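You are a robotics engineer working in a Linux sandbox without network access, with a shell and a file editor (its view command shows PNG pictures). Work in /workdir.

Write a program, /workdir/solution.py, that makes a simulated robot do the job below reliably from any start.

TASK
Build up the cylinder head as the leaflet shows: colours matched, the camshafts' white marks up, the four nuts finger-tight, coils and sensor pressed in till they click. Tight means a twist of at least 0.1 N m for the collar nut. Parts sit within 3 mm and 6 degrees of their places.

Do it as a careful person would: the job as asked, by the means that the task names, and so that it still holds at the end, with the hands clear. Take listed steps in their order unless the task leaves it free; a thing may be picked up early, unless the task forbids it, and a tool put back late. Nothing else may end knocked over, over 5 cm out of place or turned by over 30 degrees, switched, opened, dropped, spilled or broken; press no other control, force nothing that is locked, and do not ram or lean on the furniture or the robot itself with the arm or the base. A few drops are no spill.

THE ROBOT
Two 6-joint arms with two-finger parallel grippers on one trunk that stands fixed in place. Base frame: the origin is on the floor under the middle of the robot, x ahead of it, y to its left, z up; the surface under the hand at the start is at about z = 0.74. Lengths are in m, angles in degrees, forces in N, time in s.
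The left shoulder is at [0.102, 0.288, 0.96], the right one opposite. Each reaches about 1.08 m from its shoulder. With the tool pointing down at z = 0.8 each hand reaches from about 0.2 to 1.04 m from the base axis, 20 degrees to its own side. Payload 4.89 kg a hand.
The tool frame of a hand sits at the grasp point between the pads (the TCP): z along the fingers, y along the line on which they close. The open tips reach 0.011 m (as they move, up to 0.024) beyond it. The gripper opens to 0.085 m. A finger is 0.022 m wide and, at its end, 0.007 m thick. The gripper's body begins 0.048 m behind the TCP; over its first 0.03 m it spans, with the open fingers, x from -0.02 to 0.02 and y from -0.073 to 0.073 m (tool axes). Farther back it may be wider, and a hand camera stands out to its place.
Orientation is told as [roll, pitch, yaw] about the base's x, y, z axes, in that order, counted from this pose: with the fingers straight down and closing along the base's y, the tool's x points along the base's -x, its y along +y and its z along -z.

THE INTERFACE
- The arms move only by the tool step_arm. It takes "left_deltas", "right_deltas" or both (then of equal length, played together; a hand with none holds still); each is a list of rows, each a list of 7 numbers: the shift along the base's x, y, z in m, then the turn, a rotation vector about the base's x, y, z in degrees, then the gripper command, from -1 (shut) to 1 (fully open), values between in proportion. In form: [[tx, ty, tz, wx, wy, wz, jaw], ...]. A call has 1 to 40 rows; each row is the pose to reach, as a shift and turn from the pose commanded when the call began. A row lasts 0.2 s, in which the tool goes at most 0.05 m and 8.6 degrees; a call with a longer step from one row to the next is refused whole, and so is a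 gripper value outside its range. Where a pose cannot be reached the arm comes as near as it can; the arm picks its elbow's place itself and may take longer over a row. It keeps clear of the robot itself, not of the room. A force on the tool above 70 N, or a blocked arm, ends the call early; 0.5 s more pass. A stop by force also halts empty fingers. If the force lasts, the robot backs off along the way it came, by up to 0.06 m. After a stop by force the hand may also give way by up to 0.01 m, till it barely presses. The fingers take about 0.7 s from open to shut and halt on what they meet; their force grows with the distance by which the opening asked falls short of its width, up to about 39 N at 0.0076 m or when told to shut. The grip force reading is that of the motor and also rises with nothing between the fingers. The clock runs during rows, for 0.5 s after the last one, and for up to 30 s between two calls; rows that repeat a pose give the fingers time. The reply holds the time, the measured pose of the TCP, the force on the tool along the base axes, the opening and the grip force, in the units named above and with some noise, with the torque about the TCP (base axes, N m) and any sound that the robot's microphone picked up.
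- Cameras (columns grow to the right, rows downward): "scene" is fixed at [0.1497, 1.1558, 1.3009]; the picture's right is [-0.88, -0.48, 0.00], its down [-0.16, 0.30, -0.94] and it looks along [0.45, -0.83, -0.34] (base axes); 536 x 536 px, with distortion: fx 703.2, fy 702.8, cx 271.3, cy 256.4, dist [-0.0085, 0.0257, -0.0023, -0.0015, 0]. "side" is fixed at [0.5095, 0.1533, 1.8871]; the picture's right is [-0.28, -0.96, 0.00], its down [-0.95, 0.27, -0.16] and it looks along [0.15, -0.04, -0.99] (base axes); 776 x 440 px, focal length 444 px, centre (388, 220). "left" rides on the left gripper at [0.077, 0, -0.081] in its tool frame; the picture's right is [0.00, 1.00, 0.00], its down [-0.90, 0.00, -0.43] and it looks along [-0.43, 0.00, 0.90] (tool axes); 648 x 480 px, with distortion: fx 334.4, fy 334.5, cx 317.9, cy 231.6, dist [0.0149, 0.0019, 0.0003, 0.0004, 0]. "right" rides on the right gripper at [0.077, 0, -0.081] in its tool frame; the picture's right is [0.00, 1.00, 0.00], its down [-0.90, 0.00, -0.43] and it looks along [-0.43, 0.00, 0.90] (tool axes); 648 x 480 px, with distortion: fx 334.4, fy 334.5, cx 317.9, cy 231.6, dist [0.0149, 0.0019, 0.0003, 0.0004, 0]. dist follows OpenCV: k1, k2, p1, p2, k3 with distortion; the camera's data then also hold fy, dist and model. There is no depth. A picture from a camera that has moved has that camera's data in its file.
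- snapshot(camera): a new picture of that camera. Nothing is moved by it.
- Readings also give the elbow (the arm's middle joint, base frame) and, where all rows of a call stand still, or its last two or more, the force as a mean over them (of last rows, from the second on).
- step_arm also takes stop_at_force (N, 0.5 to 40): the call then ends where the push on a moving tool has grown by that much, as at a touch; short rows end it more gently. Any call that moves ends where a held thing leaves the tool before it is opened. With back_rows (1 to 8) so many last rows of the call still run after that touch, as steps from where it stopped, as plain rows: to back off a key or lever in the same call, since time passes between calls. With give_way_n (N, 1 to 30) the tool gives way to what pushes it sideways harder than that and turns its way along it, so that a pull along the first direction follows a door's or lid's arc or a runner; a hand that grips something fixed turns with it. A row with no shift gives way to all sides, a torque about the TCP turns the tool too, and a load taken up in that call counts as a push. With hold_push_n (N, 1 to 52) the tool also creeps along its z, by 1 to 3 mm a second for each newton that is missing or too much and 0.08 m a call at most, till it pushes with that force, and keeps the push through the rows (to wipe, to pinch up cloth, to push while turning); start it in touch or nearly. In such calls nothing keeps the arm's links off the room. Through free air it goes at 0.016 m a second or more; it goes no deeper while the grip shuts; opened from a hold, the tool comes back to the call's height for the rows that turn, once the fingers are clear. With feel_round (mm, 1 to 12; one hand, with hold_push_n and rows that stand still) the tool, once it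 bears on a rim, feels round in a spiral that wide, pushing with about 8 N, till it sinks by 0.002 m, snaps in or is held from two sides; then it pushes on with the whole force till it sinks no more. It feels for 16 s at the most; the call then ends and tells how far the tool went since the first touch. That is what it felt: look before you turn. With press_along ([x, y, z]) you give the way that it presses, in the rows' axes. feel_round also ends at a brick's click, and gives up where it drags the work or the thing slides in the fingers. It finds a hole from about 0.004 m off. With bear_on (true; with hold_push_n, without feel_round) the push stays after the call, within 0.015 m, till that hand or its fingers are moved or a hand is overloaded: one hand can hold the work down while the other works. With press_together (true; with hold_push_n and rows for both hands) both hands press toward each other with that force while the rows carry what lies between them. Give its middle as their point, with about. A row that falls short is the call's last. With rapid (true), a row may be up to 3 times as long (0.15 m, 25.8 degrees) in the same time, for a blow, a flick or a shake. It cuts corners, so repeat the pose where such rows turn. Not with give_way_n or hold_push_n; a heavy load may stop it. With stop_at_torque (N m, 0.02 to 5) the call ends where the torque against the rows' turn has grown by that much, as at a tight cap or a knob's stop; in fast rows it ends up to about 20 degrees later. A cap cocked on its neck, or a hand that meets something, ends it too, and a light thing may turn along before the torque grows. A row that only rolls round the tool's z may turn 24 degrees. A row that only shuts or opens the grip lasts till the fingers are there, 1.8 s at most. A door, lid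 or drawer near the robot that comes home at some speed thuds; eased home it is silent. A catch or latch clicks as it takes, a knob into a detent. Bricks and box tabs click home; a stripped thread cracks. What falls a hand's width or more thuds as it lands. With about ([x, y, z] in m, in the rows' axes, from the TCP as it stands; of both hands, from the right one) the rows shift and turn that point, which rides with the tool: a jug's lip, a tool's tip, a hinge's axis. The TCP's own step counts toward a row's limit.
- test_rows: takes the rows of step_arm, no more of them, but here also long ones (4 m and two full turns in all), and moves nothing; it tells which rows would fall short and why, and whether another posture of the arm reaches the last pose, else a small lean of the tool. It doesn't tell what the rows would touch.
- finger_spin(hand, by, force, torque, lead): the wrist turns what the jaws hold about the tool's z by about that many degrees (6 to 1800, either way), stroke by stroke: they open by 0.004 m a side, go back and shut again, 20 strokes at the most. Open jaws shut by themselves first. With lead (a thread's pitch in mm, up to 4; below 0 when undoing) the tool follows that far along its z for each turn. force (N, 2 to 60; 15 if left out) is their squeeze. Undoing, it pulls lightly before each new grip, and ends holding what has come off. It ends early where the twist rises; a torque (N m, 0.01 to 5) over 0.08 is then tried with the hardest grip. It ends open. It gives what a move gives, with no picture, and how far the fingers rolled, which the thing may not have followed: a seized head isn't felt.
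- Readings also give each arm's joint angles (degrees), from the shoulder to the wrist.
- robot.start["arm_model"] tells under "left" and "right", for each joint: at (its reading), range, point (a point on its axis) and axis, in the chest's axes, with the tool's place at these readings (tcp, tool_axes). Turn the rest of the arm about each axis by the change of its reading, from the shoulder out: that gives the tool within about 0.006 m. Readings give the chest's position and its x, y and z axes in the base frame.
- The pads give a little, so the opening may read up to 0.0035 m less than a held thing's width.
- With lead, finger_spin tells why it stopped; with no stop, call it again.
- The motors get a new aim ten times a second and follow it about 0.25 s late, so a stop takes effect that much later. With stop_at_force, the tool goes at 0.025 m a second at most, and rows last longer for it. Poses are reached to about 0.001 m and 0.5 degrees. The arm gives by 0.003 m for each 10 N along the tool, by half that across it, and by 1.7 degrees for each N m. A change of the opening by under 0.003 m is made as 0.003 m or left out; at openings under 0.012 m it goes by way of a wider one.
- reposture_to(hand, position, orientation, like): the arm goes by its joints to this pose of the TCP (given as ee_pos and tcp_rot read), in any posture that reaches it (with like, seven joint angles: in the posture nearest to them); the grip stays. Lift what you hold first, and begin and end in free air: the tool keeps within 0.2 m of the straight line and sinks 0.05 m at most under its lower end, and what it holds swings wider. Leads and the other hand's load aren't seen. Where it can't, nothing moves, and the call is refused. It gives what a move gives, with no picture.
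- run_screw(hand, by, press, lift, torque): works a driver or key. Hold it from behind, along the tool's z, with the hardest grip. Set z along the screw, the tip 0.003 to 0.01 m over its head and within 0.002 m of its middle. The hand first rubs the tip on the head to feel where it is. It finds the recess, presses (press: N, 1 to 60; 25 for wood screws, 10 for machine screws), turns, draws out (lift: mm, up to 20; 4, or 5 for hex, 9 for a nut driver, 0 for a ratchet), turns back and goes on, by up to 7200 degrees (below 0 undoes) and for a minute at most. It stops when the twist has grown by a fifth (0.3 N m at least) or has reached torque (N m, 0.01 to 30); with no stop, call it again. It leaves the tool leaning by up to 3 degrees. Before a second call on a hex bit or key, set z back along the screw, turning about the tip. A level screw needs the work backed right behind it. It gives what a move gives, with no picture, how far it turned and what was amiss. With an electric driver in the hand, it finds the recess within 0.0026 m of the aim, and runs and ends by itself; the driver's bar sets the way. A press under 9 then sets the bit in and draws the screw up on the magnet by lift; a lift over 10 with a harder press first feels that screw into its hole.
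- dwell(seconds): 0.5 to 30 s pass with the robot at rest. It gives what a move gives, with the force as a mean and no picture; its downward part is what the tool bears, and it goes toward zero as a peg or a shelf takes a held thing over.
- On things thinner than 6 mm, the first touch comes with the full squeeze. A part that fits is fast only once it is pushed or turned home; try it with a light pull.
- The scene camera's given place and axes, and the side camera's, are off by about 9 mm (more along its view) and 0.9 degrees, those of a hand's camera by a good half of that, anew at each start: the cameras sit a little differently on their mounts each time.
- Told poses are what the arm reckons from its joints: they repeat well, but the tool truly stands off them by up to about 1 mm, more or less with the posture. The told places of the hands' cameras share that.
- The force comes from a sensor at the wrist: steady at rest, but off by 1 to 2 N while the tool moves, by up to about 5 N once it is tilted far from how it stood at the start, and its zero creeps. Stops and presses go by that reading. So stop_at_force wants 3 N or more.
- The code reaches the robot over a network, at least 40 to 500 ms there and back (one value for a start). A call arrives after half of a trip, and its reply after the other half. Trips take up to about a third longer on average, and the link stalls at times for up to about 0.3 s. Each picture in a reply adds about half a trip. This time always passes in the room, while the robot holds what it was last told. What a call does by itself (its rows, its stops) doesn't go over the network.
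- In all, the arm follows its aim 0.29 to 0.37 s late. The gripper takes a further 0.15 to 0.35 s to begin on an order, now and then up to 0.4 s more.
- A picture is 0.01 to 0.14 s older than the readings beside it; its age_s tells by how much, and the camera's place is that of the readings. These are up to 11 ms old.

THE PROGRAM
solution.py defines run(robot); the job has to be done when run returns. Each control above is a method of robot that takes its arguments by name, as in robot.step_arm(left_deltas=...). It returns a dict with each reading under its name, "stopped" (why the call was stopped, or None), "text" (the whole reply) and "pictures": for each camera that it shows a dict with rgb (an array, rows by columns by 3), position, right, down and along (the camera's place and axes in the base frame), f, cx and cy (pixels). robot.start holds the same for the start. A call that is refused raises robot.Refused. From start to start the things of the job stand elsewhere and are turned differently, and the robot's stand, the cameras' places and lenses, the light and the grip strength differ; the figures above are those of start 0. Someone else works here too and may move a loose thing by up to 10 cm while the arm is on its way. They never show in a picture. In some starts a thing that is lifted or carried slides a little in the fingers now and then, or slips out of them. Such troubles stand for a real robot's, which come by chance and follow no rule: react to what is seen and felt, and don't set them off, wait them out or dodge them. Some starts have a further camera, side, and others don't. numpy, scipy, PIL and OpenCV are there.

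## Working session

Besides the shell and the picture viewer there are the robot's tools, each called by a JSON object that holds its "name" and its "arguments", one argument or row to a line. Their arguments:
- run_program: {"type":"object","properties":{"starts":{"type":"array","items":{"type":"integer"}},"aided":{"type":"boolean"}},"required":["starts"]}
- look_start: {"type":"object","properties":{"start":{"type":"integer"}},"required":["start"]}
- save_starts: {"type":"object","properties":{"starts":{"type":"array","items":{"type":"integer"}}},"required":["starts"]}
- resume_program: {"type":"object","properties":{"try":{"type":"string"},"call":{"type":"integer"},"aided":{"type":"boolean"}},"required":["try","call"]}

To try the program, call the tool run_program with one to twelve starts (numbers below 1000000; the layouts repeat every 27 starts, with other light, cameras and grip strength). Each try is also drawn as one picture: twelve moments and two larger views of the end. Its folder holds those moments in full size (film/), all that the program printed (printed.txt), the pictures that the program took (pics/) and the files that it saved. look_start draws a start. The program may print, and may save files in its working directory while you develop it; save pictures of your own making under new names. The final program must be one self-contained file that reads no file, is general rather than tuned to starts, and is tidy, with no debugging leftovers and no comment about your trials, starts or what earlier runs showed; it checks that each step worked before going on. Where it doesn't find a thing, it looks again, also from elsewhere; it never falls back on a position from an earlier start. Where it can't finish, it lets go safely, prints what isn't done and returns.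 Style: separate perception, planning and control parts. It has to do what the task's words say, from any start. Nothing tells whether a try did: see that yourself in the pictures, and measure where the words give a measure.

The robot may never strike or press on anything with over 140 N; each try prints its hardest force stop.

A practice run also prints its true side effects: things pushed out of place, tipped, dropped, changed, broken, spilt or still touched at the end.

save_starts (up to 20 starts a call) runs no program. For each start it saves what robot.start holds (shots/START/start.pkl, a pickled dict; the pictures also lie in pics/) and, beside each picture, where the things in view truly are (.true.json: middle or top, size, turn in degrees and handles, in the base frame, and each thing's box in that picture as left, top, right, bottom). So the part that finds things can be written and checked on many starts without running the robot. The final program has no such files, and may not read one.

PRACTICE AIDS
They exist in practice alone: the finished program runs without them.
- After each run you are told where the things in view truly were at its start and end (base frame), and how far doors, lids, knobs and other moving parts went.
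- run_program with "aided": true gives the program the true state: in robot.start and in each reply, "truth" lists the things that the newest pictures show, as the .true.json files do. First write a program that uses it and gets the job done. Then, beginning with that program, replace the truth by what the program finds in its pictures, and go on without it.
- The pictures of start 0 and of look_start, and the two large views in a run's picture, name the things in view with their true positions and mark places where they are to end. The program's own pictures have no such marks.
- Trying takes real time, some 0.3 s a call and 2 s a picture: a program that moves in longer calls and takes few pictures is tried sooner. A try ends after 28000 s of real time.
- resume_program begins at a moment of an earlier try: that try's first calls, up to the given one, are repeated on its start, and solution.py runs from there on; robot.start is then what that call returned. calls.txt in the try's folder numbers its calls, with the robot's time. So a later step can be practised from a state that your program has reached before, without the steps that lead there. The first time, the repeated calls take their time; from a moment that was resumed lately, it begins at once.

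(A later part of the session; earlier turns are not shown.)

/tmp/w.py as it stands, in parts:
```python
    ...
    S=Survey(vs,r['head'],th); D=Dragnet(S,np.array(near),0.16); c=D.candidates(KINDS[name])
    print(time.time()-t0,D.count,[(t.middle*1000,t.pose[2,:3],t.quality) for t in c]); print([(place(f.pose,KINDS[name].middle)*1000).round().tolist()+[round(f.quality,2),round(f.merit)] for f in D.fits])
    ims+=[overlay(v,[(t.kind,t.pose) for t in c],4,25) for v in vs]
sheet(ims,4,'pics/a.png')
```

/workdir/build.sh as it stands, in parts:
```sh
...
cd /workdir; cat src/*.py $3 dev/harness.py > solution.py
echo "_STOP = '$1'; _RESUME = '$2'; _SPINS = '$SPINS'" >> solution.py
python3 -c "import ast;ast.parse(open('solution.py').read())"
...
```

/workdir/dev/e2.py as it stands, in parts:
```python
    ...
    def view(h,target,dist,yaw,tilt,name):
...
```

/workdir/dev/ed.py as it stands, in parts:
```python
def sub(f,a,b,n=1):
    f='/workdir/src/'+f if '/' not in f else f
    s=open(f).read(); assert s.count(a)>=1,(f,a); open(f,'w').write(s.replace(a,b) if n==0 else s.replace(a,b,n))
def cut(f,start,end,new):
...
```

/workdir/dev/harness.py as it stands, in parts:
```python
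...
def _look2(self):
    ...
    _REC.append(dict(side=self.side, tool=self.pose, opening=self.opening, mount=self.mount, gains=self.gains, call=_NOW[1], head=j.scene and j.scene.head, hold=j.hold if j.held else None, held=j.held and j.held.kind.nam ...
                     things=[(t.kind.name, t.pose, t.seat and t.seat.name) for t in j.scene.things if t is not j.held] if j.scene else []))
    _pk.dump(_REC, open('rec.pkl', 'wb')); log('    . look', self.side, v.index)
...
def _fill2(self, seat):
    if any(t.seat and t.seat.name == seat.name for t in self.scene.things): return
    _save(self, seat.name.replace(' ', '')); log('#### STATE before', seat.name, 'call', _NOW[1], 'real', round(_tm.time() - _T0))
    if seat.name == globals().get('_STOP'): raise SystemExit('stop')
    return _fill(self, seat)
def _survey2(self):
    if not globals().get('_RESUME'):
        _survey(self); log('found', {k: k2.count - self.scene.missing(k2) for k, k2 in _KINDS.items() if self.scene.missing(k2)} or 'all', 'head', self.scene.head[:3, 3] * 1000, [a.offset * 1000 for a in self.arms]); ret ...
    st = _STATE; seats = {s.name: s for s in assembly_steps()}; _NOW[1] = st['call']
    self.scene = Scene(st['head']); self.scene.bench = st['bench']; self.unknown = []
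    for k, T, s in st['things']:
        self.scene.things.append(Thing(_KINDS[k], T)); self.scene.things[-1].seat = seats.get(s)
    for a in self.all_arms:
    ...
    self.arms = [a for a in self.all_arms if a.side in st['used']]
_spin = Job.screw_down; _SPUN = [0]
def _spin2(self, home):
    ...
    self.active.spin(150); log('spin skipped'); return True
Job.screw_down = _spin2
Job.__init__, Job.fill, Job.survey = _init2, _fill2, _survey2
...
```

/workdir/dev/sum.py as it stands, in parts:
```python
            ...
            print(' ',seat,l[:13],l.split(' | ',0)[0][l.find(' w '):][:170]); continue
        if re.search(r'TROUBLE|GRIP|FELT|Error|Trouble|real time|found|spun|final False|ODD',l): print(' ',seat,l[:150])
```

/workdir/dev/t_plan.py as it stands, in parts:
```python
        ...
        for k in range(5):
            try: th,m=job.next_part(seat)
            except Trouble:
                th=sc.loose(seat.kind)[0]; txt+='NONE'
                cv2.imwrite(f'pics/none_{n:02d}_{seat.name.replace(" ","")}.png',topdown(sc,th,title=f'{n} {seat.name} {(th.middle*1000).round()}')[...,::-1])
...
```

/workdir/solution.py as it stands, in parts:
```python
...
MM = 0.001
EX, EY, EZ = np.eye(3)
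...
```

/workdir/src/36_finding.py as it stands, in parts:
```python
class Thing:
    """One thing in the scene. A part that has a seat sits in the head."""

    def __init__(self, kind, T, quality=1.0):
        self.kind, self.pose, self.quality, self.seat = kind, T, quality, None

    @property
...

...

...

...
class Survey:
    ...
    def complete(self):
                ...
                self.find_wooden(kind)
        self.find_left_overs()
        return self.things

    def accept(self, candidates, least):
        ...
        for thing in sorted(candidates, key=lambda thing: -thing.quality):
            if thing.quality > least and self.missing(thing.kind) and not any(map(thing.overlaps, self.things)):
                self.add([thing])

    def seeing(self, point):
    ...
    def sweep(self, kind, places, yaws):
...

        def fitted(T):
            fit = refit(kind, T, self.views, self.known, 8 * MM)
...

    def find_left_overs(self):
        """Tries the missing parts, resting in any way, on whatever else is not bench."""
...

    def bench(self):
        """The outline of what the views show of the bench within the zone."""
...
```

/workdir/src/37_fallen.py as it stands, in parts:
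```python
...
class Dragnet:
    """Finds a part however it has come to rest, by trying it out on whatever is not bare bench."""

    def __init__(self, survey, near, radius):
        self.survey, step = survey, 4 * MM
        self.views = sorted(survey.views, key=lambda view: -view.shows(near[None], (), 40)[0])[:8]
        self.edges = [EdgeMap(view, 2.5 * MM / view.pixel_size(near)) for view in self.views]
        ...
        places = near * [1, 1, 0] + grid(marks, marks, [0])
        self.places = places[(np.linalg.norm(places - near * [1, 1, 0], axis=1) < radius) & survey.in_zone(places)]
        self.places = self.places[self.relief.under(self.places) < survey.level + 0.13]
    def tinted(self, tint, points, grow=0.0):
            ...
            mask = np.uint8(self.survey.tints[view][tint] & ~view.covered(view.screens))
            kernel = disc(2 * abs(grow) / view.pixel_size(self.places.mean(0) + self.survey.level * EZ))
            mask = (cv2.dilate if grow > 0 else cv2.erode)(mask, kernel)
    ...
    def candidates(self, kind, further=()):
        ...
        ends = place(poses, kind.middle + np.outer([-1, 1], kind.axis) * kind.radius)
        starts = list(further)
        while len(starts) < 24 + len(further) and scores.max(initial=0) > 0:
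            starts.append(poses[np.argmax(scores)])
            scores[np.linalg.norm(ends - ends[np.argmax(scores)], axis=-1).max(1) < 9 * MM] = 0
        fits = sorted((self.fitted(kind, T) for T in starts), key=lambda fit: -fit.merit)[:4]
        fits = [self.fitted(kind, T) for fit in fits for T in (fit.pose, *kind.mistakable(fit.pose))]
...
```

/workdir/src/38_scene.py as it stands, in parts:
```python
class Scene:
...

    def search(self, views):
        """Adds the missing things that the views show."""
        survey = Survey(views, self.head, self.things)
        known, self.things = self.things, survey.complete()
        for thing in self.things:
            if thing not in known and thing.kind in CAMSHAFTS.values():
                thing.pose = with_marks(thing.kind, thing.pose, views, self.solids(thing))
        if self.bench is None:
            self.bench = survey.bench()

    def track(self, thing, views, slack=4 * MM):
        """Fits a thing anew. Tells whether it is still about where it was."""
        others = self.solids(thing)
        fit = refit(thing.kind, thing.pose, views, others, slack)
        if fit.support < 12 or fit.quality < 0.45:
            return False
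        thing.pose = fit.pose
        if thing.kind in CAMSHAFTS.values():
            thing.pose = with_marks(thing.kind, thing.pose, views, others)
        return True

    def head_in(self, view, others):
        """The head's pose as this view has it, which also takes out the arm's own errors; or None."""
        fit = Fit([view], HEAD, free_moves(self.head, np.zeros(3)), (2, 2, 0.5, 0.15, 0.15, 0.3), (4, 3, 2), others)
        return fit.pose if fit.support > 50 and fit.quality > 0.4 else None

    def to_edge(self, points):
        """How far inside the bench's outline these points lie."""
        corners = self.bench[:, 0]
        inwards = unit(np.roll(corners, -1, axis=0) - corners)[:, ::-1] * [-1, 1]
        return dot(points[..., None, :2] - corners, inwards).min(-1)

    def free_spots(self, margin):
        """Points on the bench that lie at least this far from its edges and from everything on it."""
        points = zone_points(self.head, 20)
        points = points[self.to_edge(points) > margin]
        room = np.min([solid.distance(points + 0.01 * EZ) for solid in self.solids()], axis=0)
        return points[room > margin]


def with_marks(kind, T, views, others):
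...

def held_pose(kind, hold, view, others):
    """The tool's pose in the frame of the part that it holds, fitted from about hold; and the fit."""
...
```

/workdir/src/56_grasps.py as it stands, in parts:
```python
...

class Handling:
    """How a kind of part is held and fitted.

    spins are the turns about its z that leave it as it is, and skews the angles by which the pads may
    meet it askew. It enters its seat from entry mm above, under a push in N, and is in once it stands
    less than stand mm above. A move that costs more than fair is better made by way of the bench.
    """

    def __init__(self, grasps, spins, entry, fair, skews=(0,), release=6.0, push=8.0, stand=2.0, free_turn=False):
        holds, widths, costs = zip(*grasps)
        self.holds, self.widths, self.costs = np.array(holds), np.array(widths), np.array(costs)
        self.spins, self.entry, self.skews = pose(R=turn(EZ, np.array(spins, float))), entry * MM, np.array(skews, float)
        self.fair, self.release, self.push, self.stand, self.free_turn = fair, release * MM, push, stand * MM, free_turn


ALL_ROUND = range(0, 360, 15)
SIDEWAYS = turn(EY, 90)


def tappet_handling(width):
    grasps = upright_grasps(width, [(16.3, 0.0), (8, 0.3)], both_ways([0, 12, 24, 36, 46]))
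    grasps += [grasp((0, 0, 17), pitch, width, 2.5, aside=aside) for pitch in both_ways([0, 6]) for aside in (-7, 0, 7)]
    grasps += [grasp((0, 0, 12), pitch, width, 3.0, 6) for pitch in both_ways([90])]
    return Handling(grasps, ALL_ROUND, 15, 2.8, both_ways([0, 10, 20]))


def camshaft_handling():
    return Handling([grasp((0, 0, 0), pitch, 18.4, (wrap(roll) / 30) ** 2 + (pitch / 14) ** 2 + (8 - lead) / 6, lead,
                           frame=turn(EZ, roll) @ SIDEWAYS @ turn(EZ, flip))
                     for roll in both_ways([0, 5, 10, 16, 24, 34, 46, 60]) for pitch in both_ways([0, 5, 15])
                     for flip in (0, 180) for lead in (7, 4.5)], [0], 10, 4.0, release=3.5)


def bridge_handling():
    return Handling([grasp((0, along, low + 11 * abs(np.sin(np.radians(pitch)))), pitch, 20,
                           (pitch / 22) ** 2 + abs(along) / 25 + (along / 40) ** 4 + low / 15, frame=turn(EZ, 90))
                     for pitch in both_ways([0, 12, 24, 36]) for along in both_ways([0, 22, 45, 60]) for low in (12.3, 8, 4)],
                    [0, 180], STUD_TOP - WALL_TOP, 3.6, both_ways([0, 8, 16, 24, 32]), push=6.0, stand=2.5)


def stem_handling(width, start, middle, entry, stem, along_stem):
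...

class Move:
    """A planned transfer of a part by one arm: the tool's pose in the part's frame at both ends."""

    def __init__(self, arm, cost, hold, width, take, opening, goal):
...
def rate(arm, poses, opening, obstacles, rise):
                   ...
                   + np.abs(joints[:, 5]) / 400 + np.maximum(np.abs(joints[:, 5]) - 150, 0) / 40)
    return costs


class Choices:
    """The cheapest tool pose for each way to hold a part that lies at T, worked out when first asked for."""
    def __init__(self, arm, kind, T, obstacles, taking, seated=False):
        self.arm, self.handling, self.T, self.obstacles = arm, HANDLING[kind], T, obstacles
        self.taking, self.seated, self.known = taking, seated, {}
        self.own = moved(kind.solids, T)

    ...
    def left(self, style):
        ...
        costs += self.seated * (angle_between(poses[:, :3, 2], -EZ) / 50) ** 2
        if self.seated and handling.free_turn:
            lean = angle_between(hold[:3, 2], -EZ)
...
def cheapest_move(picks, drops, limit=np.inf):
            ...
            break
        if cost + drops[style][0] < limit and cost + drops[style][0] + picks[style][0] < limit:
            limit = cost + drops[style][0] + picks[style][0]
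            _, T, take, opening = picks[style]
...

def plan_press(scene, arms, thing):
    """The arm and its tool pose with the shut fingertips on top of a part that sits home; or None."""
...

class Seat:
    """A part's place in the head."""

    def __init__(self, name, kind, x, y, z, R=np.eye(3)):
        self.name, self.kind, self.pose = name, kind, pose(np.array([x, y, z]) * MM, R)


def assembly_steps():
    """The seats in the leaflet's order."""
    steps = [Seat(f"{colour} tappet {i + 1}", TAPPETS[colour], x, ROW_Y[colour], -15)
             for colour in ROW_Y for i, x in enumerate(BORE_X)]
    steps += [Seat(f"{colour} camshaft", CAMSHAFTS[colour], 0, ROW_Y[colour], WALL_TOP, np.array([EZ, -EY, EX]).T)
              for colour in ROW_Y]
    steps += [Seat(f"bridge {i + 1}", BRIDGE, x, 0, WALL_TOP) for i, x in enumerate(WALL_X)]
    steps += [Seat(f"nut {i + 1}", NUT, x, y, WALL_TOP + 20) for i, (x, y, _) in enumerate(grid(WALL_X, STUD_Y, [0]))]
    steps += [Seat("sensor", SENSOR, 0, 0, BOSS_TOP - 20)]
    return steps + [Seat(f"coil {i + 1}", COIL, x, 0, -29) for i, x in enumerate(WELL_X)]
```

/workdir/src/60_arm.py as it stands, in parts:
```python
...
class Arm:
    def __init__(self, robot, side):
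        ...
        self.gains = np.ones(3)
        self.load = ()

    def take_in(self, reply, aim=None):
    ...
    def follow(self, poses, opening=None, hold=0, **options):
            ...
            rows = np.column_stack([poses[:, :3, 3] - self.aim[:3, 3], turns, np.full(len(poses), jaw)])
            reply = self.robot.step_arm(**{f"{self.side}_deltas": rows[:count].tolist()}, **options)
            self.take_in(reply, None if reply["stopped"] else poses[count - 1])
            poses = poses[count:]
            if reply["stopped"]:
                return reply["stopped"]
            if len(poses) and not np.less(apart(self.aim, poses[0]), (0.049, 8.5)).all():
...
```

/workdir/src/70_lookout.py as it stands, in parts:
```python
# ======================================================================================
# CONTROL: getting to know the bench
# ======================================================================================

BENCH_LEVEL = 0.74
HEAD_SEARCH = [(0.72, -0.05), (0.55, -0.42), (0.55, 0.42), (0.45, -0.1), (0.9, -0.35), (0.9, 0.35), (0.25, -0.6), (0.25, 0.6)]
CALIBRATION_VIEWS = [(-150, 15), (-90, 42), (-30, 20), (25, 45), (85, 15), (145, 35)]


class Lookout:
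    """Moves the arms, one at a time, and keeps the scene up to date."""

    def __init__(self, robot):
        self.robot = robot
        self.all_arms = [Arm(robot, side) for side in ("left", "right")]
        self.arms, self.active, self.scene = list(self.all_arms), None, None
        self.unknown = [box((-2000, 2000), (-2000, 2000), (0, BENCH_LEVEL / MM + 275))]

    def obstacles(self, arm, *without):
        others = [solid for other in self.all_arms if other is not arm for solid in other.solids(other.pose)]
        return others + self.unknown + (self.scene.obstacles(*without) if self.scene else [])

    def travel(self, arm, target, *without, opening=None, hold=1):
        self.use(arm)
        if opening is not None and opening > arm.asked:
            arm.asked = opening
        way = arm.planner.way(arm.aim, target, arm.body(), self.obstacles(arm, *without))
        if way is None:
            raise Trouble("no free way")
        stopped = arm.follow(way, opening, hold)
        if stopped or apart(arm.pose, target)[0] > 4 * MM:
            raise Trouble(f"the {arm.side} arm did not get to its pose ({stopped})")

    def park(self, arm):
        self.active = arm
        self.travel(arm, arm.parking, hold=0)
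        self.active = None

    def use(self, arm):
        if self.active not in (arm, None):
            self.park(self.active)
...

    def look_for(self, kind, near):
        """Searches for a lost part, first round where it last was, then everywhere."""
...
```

```bash
cd /workdir && python3 - <<'E'
exec(open('dev/ed.py').read())
sub('37_fallen.py','key=lambda view: -view.shows(near[None], (), 40)[0])','key=lambda view: not view.shows(near[None], (), 40)[0])')
E
python3 /tmp/w.py
```

```text
5.276430606842041 383989 [(array([545.03,  71.61, 751.73]), array([-0.07,  0.02,  1.  ]), np.float64(0.88))]
[[545.0, 72.0, 752.0, np.float64(0.98), 66], [544.0, 71.0, 752.0, np.float64(0.96), 18], [544.0, 70.0, 751.0, np.float64(0.96), 52], [544.0, 71.0, 752.0, np.float64(0.89), 36], [546.0, 72.0, 752.0, np.float64(0.95), 59], [546.0, 71.0, 753.0, np.float64(0.86), 31], [543.0, 73.0, 751.0, np.float64(1.0), 46], [543.0, 72.0, 753.0, np.float64(0.94), 38]]
7.071879148483276 6259 [(array([941.85, 142.02, 776.15]), array([-1.  , -0.01, -0.09]), np.float64(0.7085626958376718))]
[[942.0, 142.0, 776.0, np.float64(0.73), 137], [942.0, 142.0, 776.0, np.float64(0.37), 35], [932.0, 148.0, 777.0, np.float64(0.58), 105], [931.0, 148.0, 777.0, np.float64(0.39), 40], [943.0, 144.0, 779.0, np.float64(0.51), 69], [943.0, 144.0, 781.0, np.float64(0.34), 26], [944.0, 145.0, 778.0, np.float64(0.52), 71], [944.0, 145.0, 779.0, np.float64(0.25), 1]]
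```

View /workdir/pics/a.png

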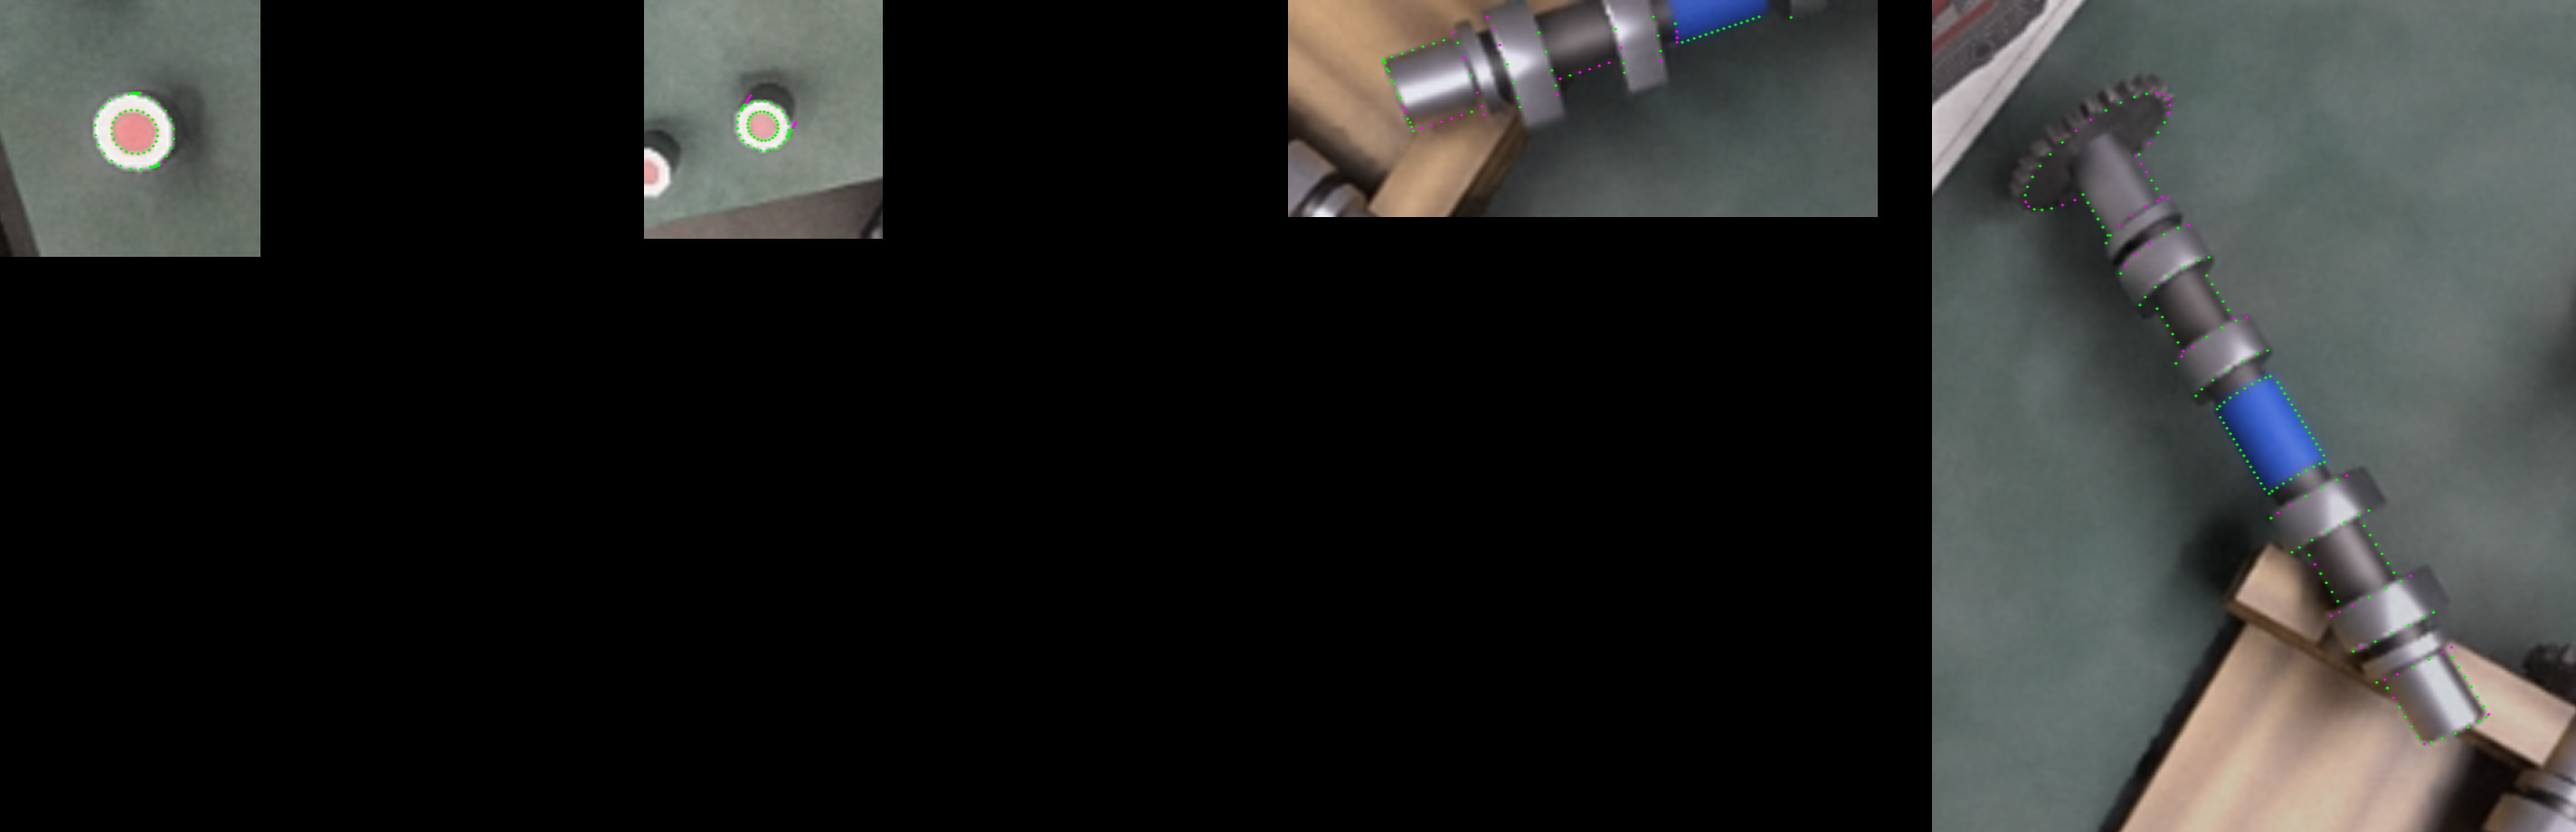

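```bash
cd /workdir && python3 - <<'E'
exec(open('dev/ed.py').read())
cut('37_fallen.py','        fits = sorted((self.fitted','    def fitted(','''        fits = sorted(self.fitted(kind, starts), key=lambda fit: -fit.merit)[:4]
        fits = self.fitted(kind, [T for fit in fits for T in (fit.pose, *kind.mistakable(fit.pose))])
        self.fits, self.count = fits, len(poses)  #dev
        return [likeliest(kind, fits)] if fits else []

''')
cut('37_fallen.py','    def fitted(',None,'''    def fitted(self, kind, starts):
        fits = [refit(kind, T, self.views, self.survey.known, 4 * MM, 6.0) for T in starts]
        return [fit for fit in fits if self.survey.has_room_for(Thing(kind, fit.pose))]


''')
sub('36_finding.py','''and self.missing(thing.kind) and not any(map(thing.overlaps, self.things)):
                self.add([thing])
''','''and self.missing(thing.kind) and self.has_room_for(thing):
                self.add([thing])

    def has_room_for(self, thing):
        middle = place(inverse(self.head), thing.middle)
        return (place(thing.pose, thing.kind.skin)[:, 2].min() > self.level - 12 * MM and not any(map(thing.overlaps, self.things))
                and all(solid.distance(middle) > -5 * MM for solid in HEAD.solids))
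''')
E
sed -i 's/overlay(v,\[(t.kind,t.pose) for t in c\],4,25)/overlay(v,[(t.kind,t.pose) for t in c],3,25)/; s/round(f.quality,2)/round(float(f.quality),2)/; s/,(.014_start29.*\])):/,):/' /tmp/w.py; python3 /tmp/w.py
```

```text
5.442849397659302 383989 [(array([719.59,  20.17, 815.12]), array([-0.93,  0.01, -0.37]), np.float64(0.808349375020374))]
[[720.0, 20.0, 815.0, 0.89, 64], [719.0, 20.0, 816.0, 0.72, 58], [720.0, 20.0, 815.0, 0.72, 58], [719.0, 20.0, 816.0, 0.89, 64], [680.0, -85.0, 818.0, 0.67, 40], [681.0, -86.0, 818.0, 0.38, 16]]
```

```bash
cd /workdir && python3 - <<'E'
exec(open('dev/ed.py').read())
# ---------- scene ----------
sub('36_finding.py','''    """One thing in the scene. A part that has a seat sits in the head."""

    def __init__(self, kind, T, quality=1.0):
        self.kind, self.pose, self.quality, self.seat = kind, T, quality, None
''','''    """One thing in the scene. A part that has a seat sits in the head, and is finished once nothing is left to do on it."""

    def __init__(self, kind, T, quality=1.0):
        self.kind, self.pose, self.quality, self.seat, self.finished = kind, T, quality, None, False
''')
sub('36_finding.py','''        self.find_left_overs()
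        return self.things
''','''        self.accept(self.left_overs(), 0.58)
        return self.things
''')
cut('36_finding.py','    def find_left_overs(self):','    def bench(self):','''    def left_overs(self):
        """Candidates for the missing small parts, resting in any way, on whatever else is not bench."""
        kinds, candidates = [kind for kind in PARTS if self.missing(kind) and kind.radius < 0.07], []
        for view in self.views if kinds else ():
            left_over = cv2.morphologyEx(np.uint8(~self.tints[view]["bench"] & self.open[view]), cv2.MORPH_OPEN, disc(3))
            for pixel in self.seeds(view, left_over > 0, 60, 4500):
                candidates += [thing for kind in kinds for thing in self.attempt(kind, view, pixel, kind.middle, kind.rests)]
        return candidates

''')
sub('37_fallen.py','def __init__(self, survey, near, radius):\n        self.survey, step = survey, 4 * MM','def __init__(self, survey, near, allowed):\n        self.survey, step, radius = survey, 4 * MM, self.RADIUS')
sub('37_fallen.py','''bare bench."""

    def __init__''','''bare bench."""

    RADIUS = 0.16

    def __init__''')
sub('37_fallen.py','& survey.in_zone(places)]','& allowed(places)]')
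sub('37_fallen.py','view.pixel_size(self.places.mean(0) + self.survey.level * EZ)','view.pixel_size(self.near)')
sub('37_fallen.py','self.survey, step, radius = survey, 4 * MM, self.RADIUS','self.survey, self.near, step, radius = survey, near, 4 * MM, self.RADIUS')
sub('37_fallen.py','''        starts = list(further)
        while len(starts) < 24 + len(further) and''','''        starts = [T for T in further if np.linalg.norm(T[:2, 3] - self.near[:2]) < 2 * self.RADIUS]
        while len(starts) < 24 + len(further) and''')
cut('38_scene.py','    def search(self, views):','    def head_in(','''    def search(self, views):
        """Adds the missing things that the views show lying on the bench."""
        survey = Survey(views, self.head, self.things)
        for thing in survey.complete()[len(self.things):]:
            self.add(thing, views)
        if self.bench is None:
            self.bench = survey.bench()

    def add(self, thing, views):
        if thing.kind in CAMSHAFTS.values():
            thing.pose = with_marks(thing.kind, thing.pose, views, self.solids())
        self.things.append(thing)
        for seat in SEATS:
            if seat.kind is thing.kind and not self.part_in(seat) and seat.holds(inverse(self.head) @ thing.pose):
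                thing.seat = seat

    def part_in(self, seat):
        return next((thing for thing in self.things if thing.seat is seat), None)

    def fallen(self, kind, views, centres):
        """The likeliest candidates for a missing part, lying in any way round these points."""
        survey = Survey(views, self.head, self.things)
        starts = [thing.pose for thing in survey.tinted_parts() + survey.left_overs() if thing.kind is kind and thing.quality > 0.4]
        starts += [self.head @ T for seat in SEATS if not self.part_in(seat) for T in seat.pockets(kind)]
        found = [thing for near in centres
                 for thing in Dragnet(survey, near, lambda places: self.to_edge(places) > -0.02).candidates(kind, starts)]
        return sorted(found, key=lambda thing: -thing.quality)

    def track(self, thing, views, slack=4 * MM, sway=None):
        """Fits a thing anew. Tells whether it is still about where it was."""
        others = self.solids(thing)
        fit = refit(thing.kind, thing.pose, views, others, slack, sway)
        log('      track', thing.kind.name, len(views), round(fit.quality, 2), fit.count, fit.x)  #dev
        if fit.support < 12 or fit.quality < 0.45:
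            return False
        thing.pose = fit.pose
        if thing.kind in CAMSHAFTS.values():
            thing.pose = with_marks(thing.kind, thing.pose, views, others)
        return True

    def forget_gone(self, views):
        """Forgets the loose things in whose places the views show the bare bench, and gives them."""
        bare = [tint_masks(view.rgb, 1.0)["bench"] for view in views]
        gone = []
        for thing in self.things:
            if thing.seat is None and thing.kind is not LEAFLET:
                shown = np.concatenate([mask[view.covered(thing.solids, -2 * MM) & ~view.covered(view.screens, MM)]
                                        for view, mask in zip(views, bare)])
                if len(shown) > 60 and shown.mean() > 0.5 and refit(thing.kind, thing.pose, views, self.solids(thing)).quality < 0.45:
                    gone.append(thing)
        self.things = [thing for thing in self.things if thing not in gone]
        return gone

    def sits(self, thing, views):
        """Whether the views show a part in its seat, and the right way up. Takes a camshaft's roll anew."""
        kind, others = thing.kind, self.solids(thing)
        fit, *wrong = (Fit(views, kind, free_moves(T, kind.middle), (1.5, 1.5, 1.0, 2, 2, 1), (4, 3, 2), others)
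                       for T in (thing.pose, *kind.mistakable(thing.pose)))
        log('      sits', thing.seat.name, len(views), round(fit.quality, 2), fit.count, round(fit.merit), [round(w.merit) for w in wrong], fit.x)  #dev
        if fit.quality < 0.35 or max(other.merit for other in wrong) > 1.2 * fit.merit + 3:
            return False
        if kind in CAMSHAFTS.values():
            thing.pose = with_marks(kind, thing.pose, views, others)
        return thing.seat.holds(inverse(self.head) @ fit.pose)

''')
cut('38_scene.py','def held_pose(',None,'''def held_pose(kind, hold, view):
    """The tool's pose in the frame of the part that it holds, fitted from about hold; None if the part doesn't show."""
    pads = pose((fingertip(0.025) - 6 * MM) * EZ)

    def fitted(slid, spread):
        return Fit([view], kind, lambda x: view.tool @ pads @ small_move(slid + x) @ inverse(pads) @ inverse(hold), spread, (6, 4, 3, 2))

    fit = fitted(np.zeros(6), (1.0, 0.3, 0.8, 0.4, 2.0, 0.4))
    log('in hand', fit.x, 'q', round(fit.quality, 2), fit.count, round(fit.merit))  #dev
    slid = max((fitted(np.array([x, 0, z, 0, angle, 0]), (2.0, 0.4, 4.0, 1.0, 8.0, 1.0))
                for x, z, angle in product((-5, 0, 5), (-4, 0, 4, 9), (-12, 0, 12))), key=lambda fit: fit.merit)
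    if slid.merit > 1.25 * fit.merit + 2 or not np.less(apart(inverse(fit.pose) @ view.tool, hold), (1.8 * MM, 3.5)).all():
        D = inverse(pads) @ inverse(view.tool) @ slid.pose @ hold @ pads; log('SLID', D[:3, 3] * 1000, turn_vector(D[:3, :3]), round(slid.quality, 2), slid.count, round(slid.merit))  #dev
        fit = slid
    return inverse(fit.pose) @ view.tool if fit.quality > 0.33 else None


''')
# ---------- seats move to the things ----------
s=open('src/56_grasps.py').read(); i=s.index('class Seat:'); open('src/56_grasps.py','w').write(s[:i])
open('src/24_seats.py','w').write('''class Seat:
    """A part's place in the head. Until it is finished, the part may stand proud by so many mm."""

    def __init__(self, name, kind, x, y, z, R=np.eye(3), proud=0.0):
        self.name, self.kind, self.pose, self.proud = name, kind, pose(np.array([x, y, z]) * MM, R), proud * MM

    def holds(self, T):
        """Whether a part at this pose in the head's frame is in the seat; its turn about its own z is left aside."""
        off = place(T, self.kind.middle) - place(self.pose, self.kind.middle)
        askew = self.kind is BRIDGE and abs(T[1, 0]) > 0.06
        return (np.linalg.norm(off[:2]) < 2.5 * MM and -3 * MM < off[2] < self.proud + 2.5 * MM and not askew
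                and angle_between(T[:3, 2], self.pose[:3, 2]) < (4 if self.kind.radius > 0.07 else 12))

    def pockets(self, kind):
        """The poses in which a part may have fallen into this seat while it is empty."""
        if kind is self.kind:
            return [T for rise in {0.0, self.proud} for top in [shifted(self.pose, rise * EZ)] for T in (top, *kind.mistakable(top))]
        return [pose([*self.pose[:2, 3], -20 * MM])] if kind is SENSOR and self.kind is COIL else []


def assembly_stages():
    """The seats in the leaflet's order, in the stages after which the work is looked over."""
    tappets = [Seat(f"{colour} tappet {i + 1}", TAPPETS[colour], x, ROW_Y[colour], -15)
               for colour in ROW_Y for i, x in enumerate(BORE_X)]
    shafts = [Seat(f"{colour} camshaft", CAMSHAFTS[colour], 0, ROW_Y[colour], WALL_TOP, np.array([EZ, -EY, EX]).T) for colour in ROW_Y]
    bridges = [Seat(f"bridge {i + 1}", BRIDGE, x, 0, WALL_TOP) for i, x in enumerate(WALL_X)]
    nuts = [Seat(f"nut {i + 1}", NUT, x, y, WALL_TOP + 20, proud=7.7) for i, (x, y) in enumerate(product(WALL_X, STUD_Y))]
    sensor = [Seat("sensor", SENSOR, 0, 0, BOSS_TOP - 20, proud=1.1)]
    coils = [Seat(f"coil {i + 1}", COIL, x, 0, -29, proud=1.1) for i, x in enumerate(WELL_X)]
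    return [tappets, shafts + bridges, nuts + sensor + coils]


STAGES = assembly_stages()
SEATS = [seat for stage in STAGES for seat in stage]


''')
# ---------- grasps ----------
cut('56_grasps.py','class Handling:','class Move:','''class Handling:
    """How a kind of part is held and fitted.

    spins are the turns about its z that leave it as it is, and skews the angles by which the pads may
    meet it askew. stages are poses in which it may be put down on the way to its seat, the nearest to
    that first. It enters its seat from entry mm above, under a push in N, and is in once it stands
    less than stand mm above. A move that costs more than fair is better made by way of the bench.
    """

    def __init__(self, grasps, spins, stages, entry, stand, fair, skews=(0,), release=6.0, push=6.0):
        holds, widths, costs = zip(*grasps)
        self.holds, self.widths, self.costs = np.array(holds), np.array(widths), np.array(costs)
        self.spins, self.skews = pose(R=turn(EZ, np.array(spins, float))), np.array(skews, float)
        self.stages, self.entry, self.stand = stages, entry * MM, stand * MM
        self.fair, self.release, self.push = fair, release * MM, push


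ALL_ROUND = range(0, 360, 15)
SIDEWAYS = turn(EY, 90)


def tappet_handling(kind, width):
    grasps = upright_grasps(width, [(16.3, 0.0), (8, 0.3)], both_ways([0, 12, 24, 36, 46]))
    grasps += [grasp((0, 0, 17), pitch, width, 2.5, aside=aside) for pitch in both_ways([0, 6]) for aside in (-7, 0, 7)]
    grasps += [grasp((0, 0, 12), pitch, width, 3.0 + 1 / lead, lead) for pitch in both_ways(range(45, 181, 15)) for lead in (1.5, 6)]
    grasps += [grasp((0, 0, 12), 0, 24, 4.0, lead, frame=turn(EX, way)) for way in (-90, 90) for lead in (-4, 4)]
    grasps += [grasp((0, 0, 7.7), 180, width, 3.0)]
    return Handling(grasps, ALL_ROUND, kind.rests, 15, 6, 2.8, both_ways([0, 10, 20]), push=8.0)


def camshaft_handling(kind):
    grasps = [grasp((0, 0, 0), pitch, 18.4, min(abs(roll) / 30, 2) ** 2 + abs(roll) / 300 + (pitch / 14) ** 2 + (8 - lead) / 6, lead,
                    frame=turn(EZ, roll) @ SIDEWAYS @ turn(EZ, flip))
              for roll in both_ways([0, 5, 10, 16, 24, 34, 46, *range(60, 181, 15)]) for flip in (0, 180)
              for pitch in both_ways([0, 5, 15] if abs(roll) < 65 else [0, 10]) for lead in (7, 4.5)]
    stages = [kind.rests[1] @ pose(R=turn(EZ, roll)) for roll in sorted(both_ways(range(0, 180, 25)), key=abs)]
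    return Handling(grasps, [0], stages, 10, 4, 4.0, release=3.5, push=8.0)


def bridge_handling():
    grasps = [grasp((0, along, low + 11 * abs(np.sin(np.radians(pitch)))), pitch, 20,
                    (pitch / 22) ** 2 + abs(along) / 25 + (along / 40) ** 4 + low / 15, frame=turn(EZ, 90))
              for pitch in both_ways([0, 12, 24, 36]) for along in both_ways([0, 22, 45, 60]) for low in (12.3, 8, 4)]
    grasps += [grasp((0, along, 10), pitch, 20, 5 + abs(along) / 25, 3 - abs(pitch) / 15, frame=turn(EY, roll) @ turn(EZ, 90))
               for roll in (0, 90, 180, 270) for pitch in both_ways([0, 20, 40, 50]) for along in both_ways([0, 16, 56])]
    on_end = pose([0, 0, 73 * MM], turn(EX, 90))
    return Handling(grasps, [0, 180], [BRIDGE.rests[0], on_end, *BRIDGE.rests[1:]], STUD_TOP - WALL_TOP, 5, 3.6, both_ways([0, 8, 16, 24, 32]))


def nut_handling():
    grasps = upright_grasps(14.4, [(5, 0.0)], both_ways([0, 2, 4, 6, 12, 24, 36, 46, 56]))
    grasps += [grasp((0, 0, 9), pitch, 14.4, 6.0, lead, 5 * np.sign(pitch)) for pitch in both_ways([68, 80, 92, 104]) for lead in (1, 4)]
    grasps += [grasp((0, 0, 2), pitch, 17.4, 7.0, lead) for pitch in both_ways(range(90, 181, 15)) for lead in (2, 5)]
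    stages = [resting(0), resting(8, 65), resting(11, 55), resting(12, -8), resting(17, -28), resting(14, -90)]
    return Handling(grasps, ALL_ROUND, stages, 9.5, 8.7, 3.0, both_ways([0, 12]), push=4.0)


def stem_handling(kind, width, start, middle, entry, stem, along_stem):
    """For a part that lies on the bench and goes upright into a hole."""
    grasps = [grasp((0, 0, start), pitch, width, (pitch / 40) ** 2) for pitch in both_ways([0, 15, 30, 37, 45, 52])]
    grasps += [grasp((0, 0, middle), pitch, width, 1.0, 5) for pitch in both_ways([65, 78, 90, 102, 115, 128])]
    grasps += [grasp((0, 0, z), pitch, stem, 4.0 + 1 / lead, lead)
               for z in along_stem for pitch in both_ways([65, 90, 115, 135]) for lead in (2, 4)]
    return Handling(grasps, ALL_ROUND, [kind.rests[0], kind.rests[2]], entry, 6, 4.8, both_ways([0, 12, 24]))


HANDLING = {TAPPETS["blue"]: tappet_handling(TAPPETS["blue"], 28), TAPPETS["red"]: tappet_handling(TAPPETS["red"], 25),
            **{kind: camshaft_handling(kind) for kind in CAMSHAFTS.values()}, BRIDGE: bridge_handling(), NUT: nut_handling(),
            SENSOR: stem_handling(SENSOR, 23.6, 24.5, 29, 20, 14, (6,)), COIL: stem_handling(COIL, 30, 78, 85, 29, 19.5, (12, 28, 45, 62))}


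''')
sub('56_grasps.py','''    """A planned transfer of a part by one arm: the tool's pose in the part's frame at both ends."""
''','''    """A planned transfer of a part by one arm. It is taken at a tool pose, and then held at hold in its own frame."""
''')
sub('56_grasps.py','''    return costs


class Choices:''','''    for T in arm.barred:
        near = np.linalg.norm(poses[:, :3, 3] - T[:3, 3], axis=1) < 0.012
        costs += 1.5 * near * (np.einsum("nij,ij->n", poses[:, :3, :3], T[:3, :3]) > 2.9)
    return costs


class Choices:''')
sub('56_grasps.py','''        self.taking, self.seated, self.known = taking, seated, {}
''','''        self.kind, self.taking, self.seated, self.known = kind, taking, seated, {}
''')
sub('56_grasps.py','if self.seated and handling.free_turn:','if self.seated and self.kind is NUT:')
sub('56_grasps.py','''        if cost + drops[style][0] < limit and cost + drops[style][0] + picks[style][0] < limit:
''','''        if cost + picks.known.get(style, [0])[0] < limit and cost + drops[style][0] < limit \\
                and cost + drops[style][0] + picks[style][0] < limit:
''')
cut('56_grasps.py','def plan_press(',None,'''def plan_reach(scene, arms, thing, poses, opening, extra=0.0):
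    """The arm and the one of these tool poses at a part in the head that suit best; or None."""
    options = [(rate(arm, poses, opening, surroundings(scene, arms, arm, thing), 0.02) + extra + 0.3 * i, arm) for i, arm in enumerate(arms)]
    costs, arm = min(options, key=lambda option: option[0].min())
    return (arm, poses[np.argmin(costs)]) if np.isfinite(costs.min()) else None


def plan_press(scene, arms, thing):
    """The arm and its tool pose with the shut fingertips on top of a part that sits home; or None."""
    top = place(scene.head @ thing.seat.pose, thing.kind.skin[:, 2].max() * EZ)
    turns = orientations((0, 6, 12), 15)
    poses = pose(top - fingertip(0.0) * turns[:, :, 2], turns)
    return plan_reach(scene, arms, thing, poses, 0.0, angle_between(turns[:, :, 2], -EZ) / 4)


def plan_spin(scene, arms, thing):
    """The arm and its tool pose with the open fingers round a nut that stands on its stud; or None."""
    handling = HANDLING[NUT]
    holds = (handling.spins[:, None] @ handling.holds[handling.costs < 0.1]).reshape(-1, 4, 4)
    poses = pose(place(scene.head, thing.seat.pose[:3, 3]) * [1, 1, 0] + thing.pose[2, 3] * EZ) @ holds
    return plan_reach(scene, arms, thing, poses, 0.024, angle_between(poses[:, :3, 2], -EZ) / 4)


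def plan_move(scene, arms, thing, seat):
    """The transfer that brings a part to its seat, or else to a place on the bench from which it gets there better.

    Gives the move and whether it ends at the seat; None if the part can't be taken.
    """
    kind, handling = thing.kind, HANDLING[thing.kind]

    def choices(T, taking, seated=False):
        return {arm: Choices(arm, kind, T, surroundings(scene, arms, arm, thing), taking, seated) for arm in arms}

    def cheapest(sources, targets, limit):
        best = None
        for arm in arms:
            best = cheapest_move(sources[arm], targets[arm], best.cost - 0.3 if best else limit) or best
        return best

    picks, seats = choices(thing.pose, True), choices(scene.head @ seat.pose, False, True)
    direct = cheapest(picks, seats, np.inf)
    if direct and (direct.cost < handling.fair or thing.seat):
        return direct, True
    if not any(np.isfinite(picks[arm][style][0]) for style in range(len(handling.holds)) for arm in arms):
        return None
    best, total = None, direct.cost - 1.0 if direct else np.inf
    for T in stopovers(scene, arms, thing, handling.stages[0]):
        first = cheapest(picks, choices(T, False), np.inf)
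        second = first and cheapest(choices(T, True), seats, total)
        if second and second.cost + first.cost / 5 < total:
            best, total = first, second.cost + first.cost / 5
            if second.cost < handling.fair - 1.0:
                break
    if best or direct:
        return (best, False) if best else (direct, True)
    for stage in handling.stages[1:]:
        for T in stopovers(scene, arms, thing, stage, 2):
            first = cheapest(picks, choices(T, False), np.inf)
            if first:
                return first, False
    return None


def plan_put_down(scene, arms, arm, thing, hold, width):
    """A pose on the bench in which the arm can leave the part as it holds it; or None."""
    handling, obstacles = HANDLING[thing.kind], surroundings(scene, arms, arm, thing)
    for stage in handling.stages:
        for T in stopovers(scene, [arm], thing, stage):
            poses = T @ handling.spins
            costs = rate(arm, poses @ hold, width + handling.release, obstacles, 0.02)
            if np.isfinite(costs.min()):
                return poses[np.argmin(costs)]
    return None


def stopovers(scene, arms, thing, rest, count=5):
    """Poses on free parts of the bench in which a part may be put down in this rest, the handiest first."""
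    kind, spots = thing.kind, scene.free_spots(0.035)
    if not len(spots):
        return
    reach = np.array([np.linalg.norm((spots - arm.kinematics.shoulder)[:, :2], axis=1) for arm in arms])
    solids = scene.solids(thing)
    room = np.min([solid.distance(spots + 0.01 * EZ) for solid in solids], axis=0)
    costs = np.abs(reach.max(0) - 0.6) / 0.15 - np.minimum(room, 0.09) / 0.03 - np.minimum(scene.to_edge(spots), 0.1) / 0.04
    for _ in range(count):
        spot = spots[np.argmin(costs)]
        costs[np.linalg.norm(spots - spot, axis=1) < 0.08] += 10
        for yaw in [0] if abs(rest[2, 2]) > 0.999 and kind is not BRIDGE else range(0, 360, 45):
            T = pose(spot, turn(EZ, yaw)) @ pose(-place(rest, kind.middle) * [1, 1, 0]) @ rest
            points = place(T, kind.skin)
            if min(solid.distance(points).min() for solid in solids) > 0.015 and scene.to_edge(points).min() > 0.02:
                yield T


''')
sub('60_arm.py','''        self.load = ()
''','''        self.load, self.barred = (), []
''')
sub('60_arm.py','''            reply = self.robot.step_arm(**{f"{self.side}_deltas": rows[:count].tolist()}, **options)
''','''            try:
                reply = self.robot.step_arm(**{f"{self.side}_deltas": rows[:count].tolist()}, **options)
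            except self.robot.Refused as refusal:
                return str(refusal)
''')
# ---------- lookout ----------
sub('70_lookout.py','''    def travel(self, arm, target, *without, opening=None, hold=1):
        self.use(arm)
        if opening is not None and opening > arm.asked:
            arm.asked = opening
        way = arm.planner.way(arm.aim, target, arm.body(), self.obstacles(arm, *without))
        if way is None:
            raise Trouble("no free way")
        stopped = arm.follow(way, opening, hold)
''','''    def travel(self, arm, target, *without, opening=None, hold=1, way=None):
        self.use(arm)
        if way is None:
            body = hand_body(round(max(arm.opening, arm.asked, opening or 0.0), 3), arm.load, 3 * MM)
            way = arm.planner.way(arm.aim, target, body, self.obstacles(arm, *without))
        if way is None:
            arm.barred.append(target)
            arm.rise(0.03)
            raise Trouble("no free way")
        stopped = arm.follow(way, opening, hold)
''')
cut('70_lookout.py','    def look_for(',None,'''    def look_round(self, target, distances, slants, before=(), **wishes):
        """Pictures of the target at these slants, each from another side than those before."""
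        views = []
        for slant in slants:
            avoid = [view.eye for view in (*before, *views)]
            views += filter(None, [self.view_of(target, distances, opening=FINGER_OPEN, slant=slant, avoid=avoid, **wishes)])
        return views

    def look_for(self, kind, near):
        """Searches for a lost part, first round where it last was, then farther off, then everywhere."""
        scene, views = self.scene, []
        near = near * [1, 1, 0] + min(near[2], scene.level + 0.045) * EZ
        ring = near + turn(EZ, np.arange(0, 360, 72)) @ [0.17, 0, 0]
        everywhere = zone_points(scene.head, 220) + 0.03 * EZ
        for turn_of_search, centres in enumerate(([near], ring, everywhere, everywhere)):
            if turn_of_search == 0:
                views += self.look_round(near, (0.27, 0.31, 0.35), (8, 32, 32))
            elif turn_of_search == 1:
                views += self.look_round(near, (0.42, 0.46, 0.38), (8, 28, 28), views)
            else:
                self.scan(views, turn_of_search)
            scene.forget_gone(views)
            for thing in scene.fallen(kind, views, [centre for centre in centres if scene.to_edge(centre) > -0.1])[:2]:
                if self.bears_out(thing, views):
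                    return scene.search(views)
        raise Trouble(f"a {kind.name} can't be found")

    def bears_out(self, thing, views):
        """Adds a candidate to the scene if new pictures from close by show it too."""
        log('CANDIDATE', thing.kind.name, thing.middle * 1000, thing.pose[2, :3], round(thing.quality, 2))  #dev
        if thing.quality < 0.36:
            return False
        self.scene.things.append(thing)
        try:
            close = self.look_round(thing.middle, close_range(thing.kind), (15, 38), views[-3:])
        finally:
            self.scene.things.remove(thing)
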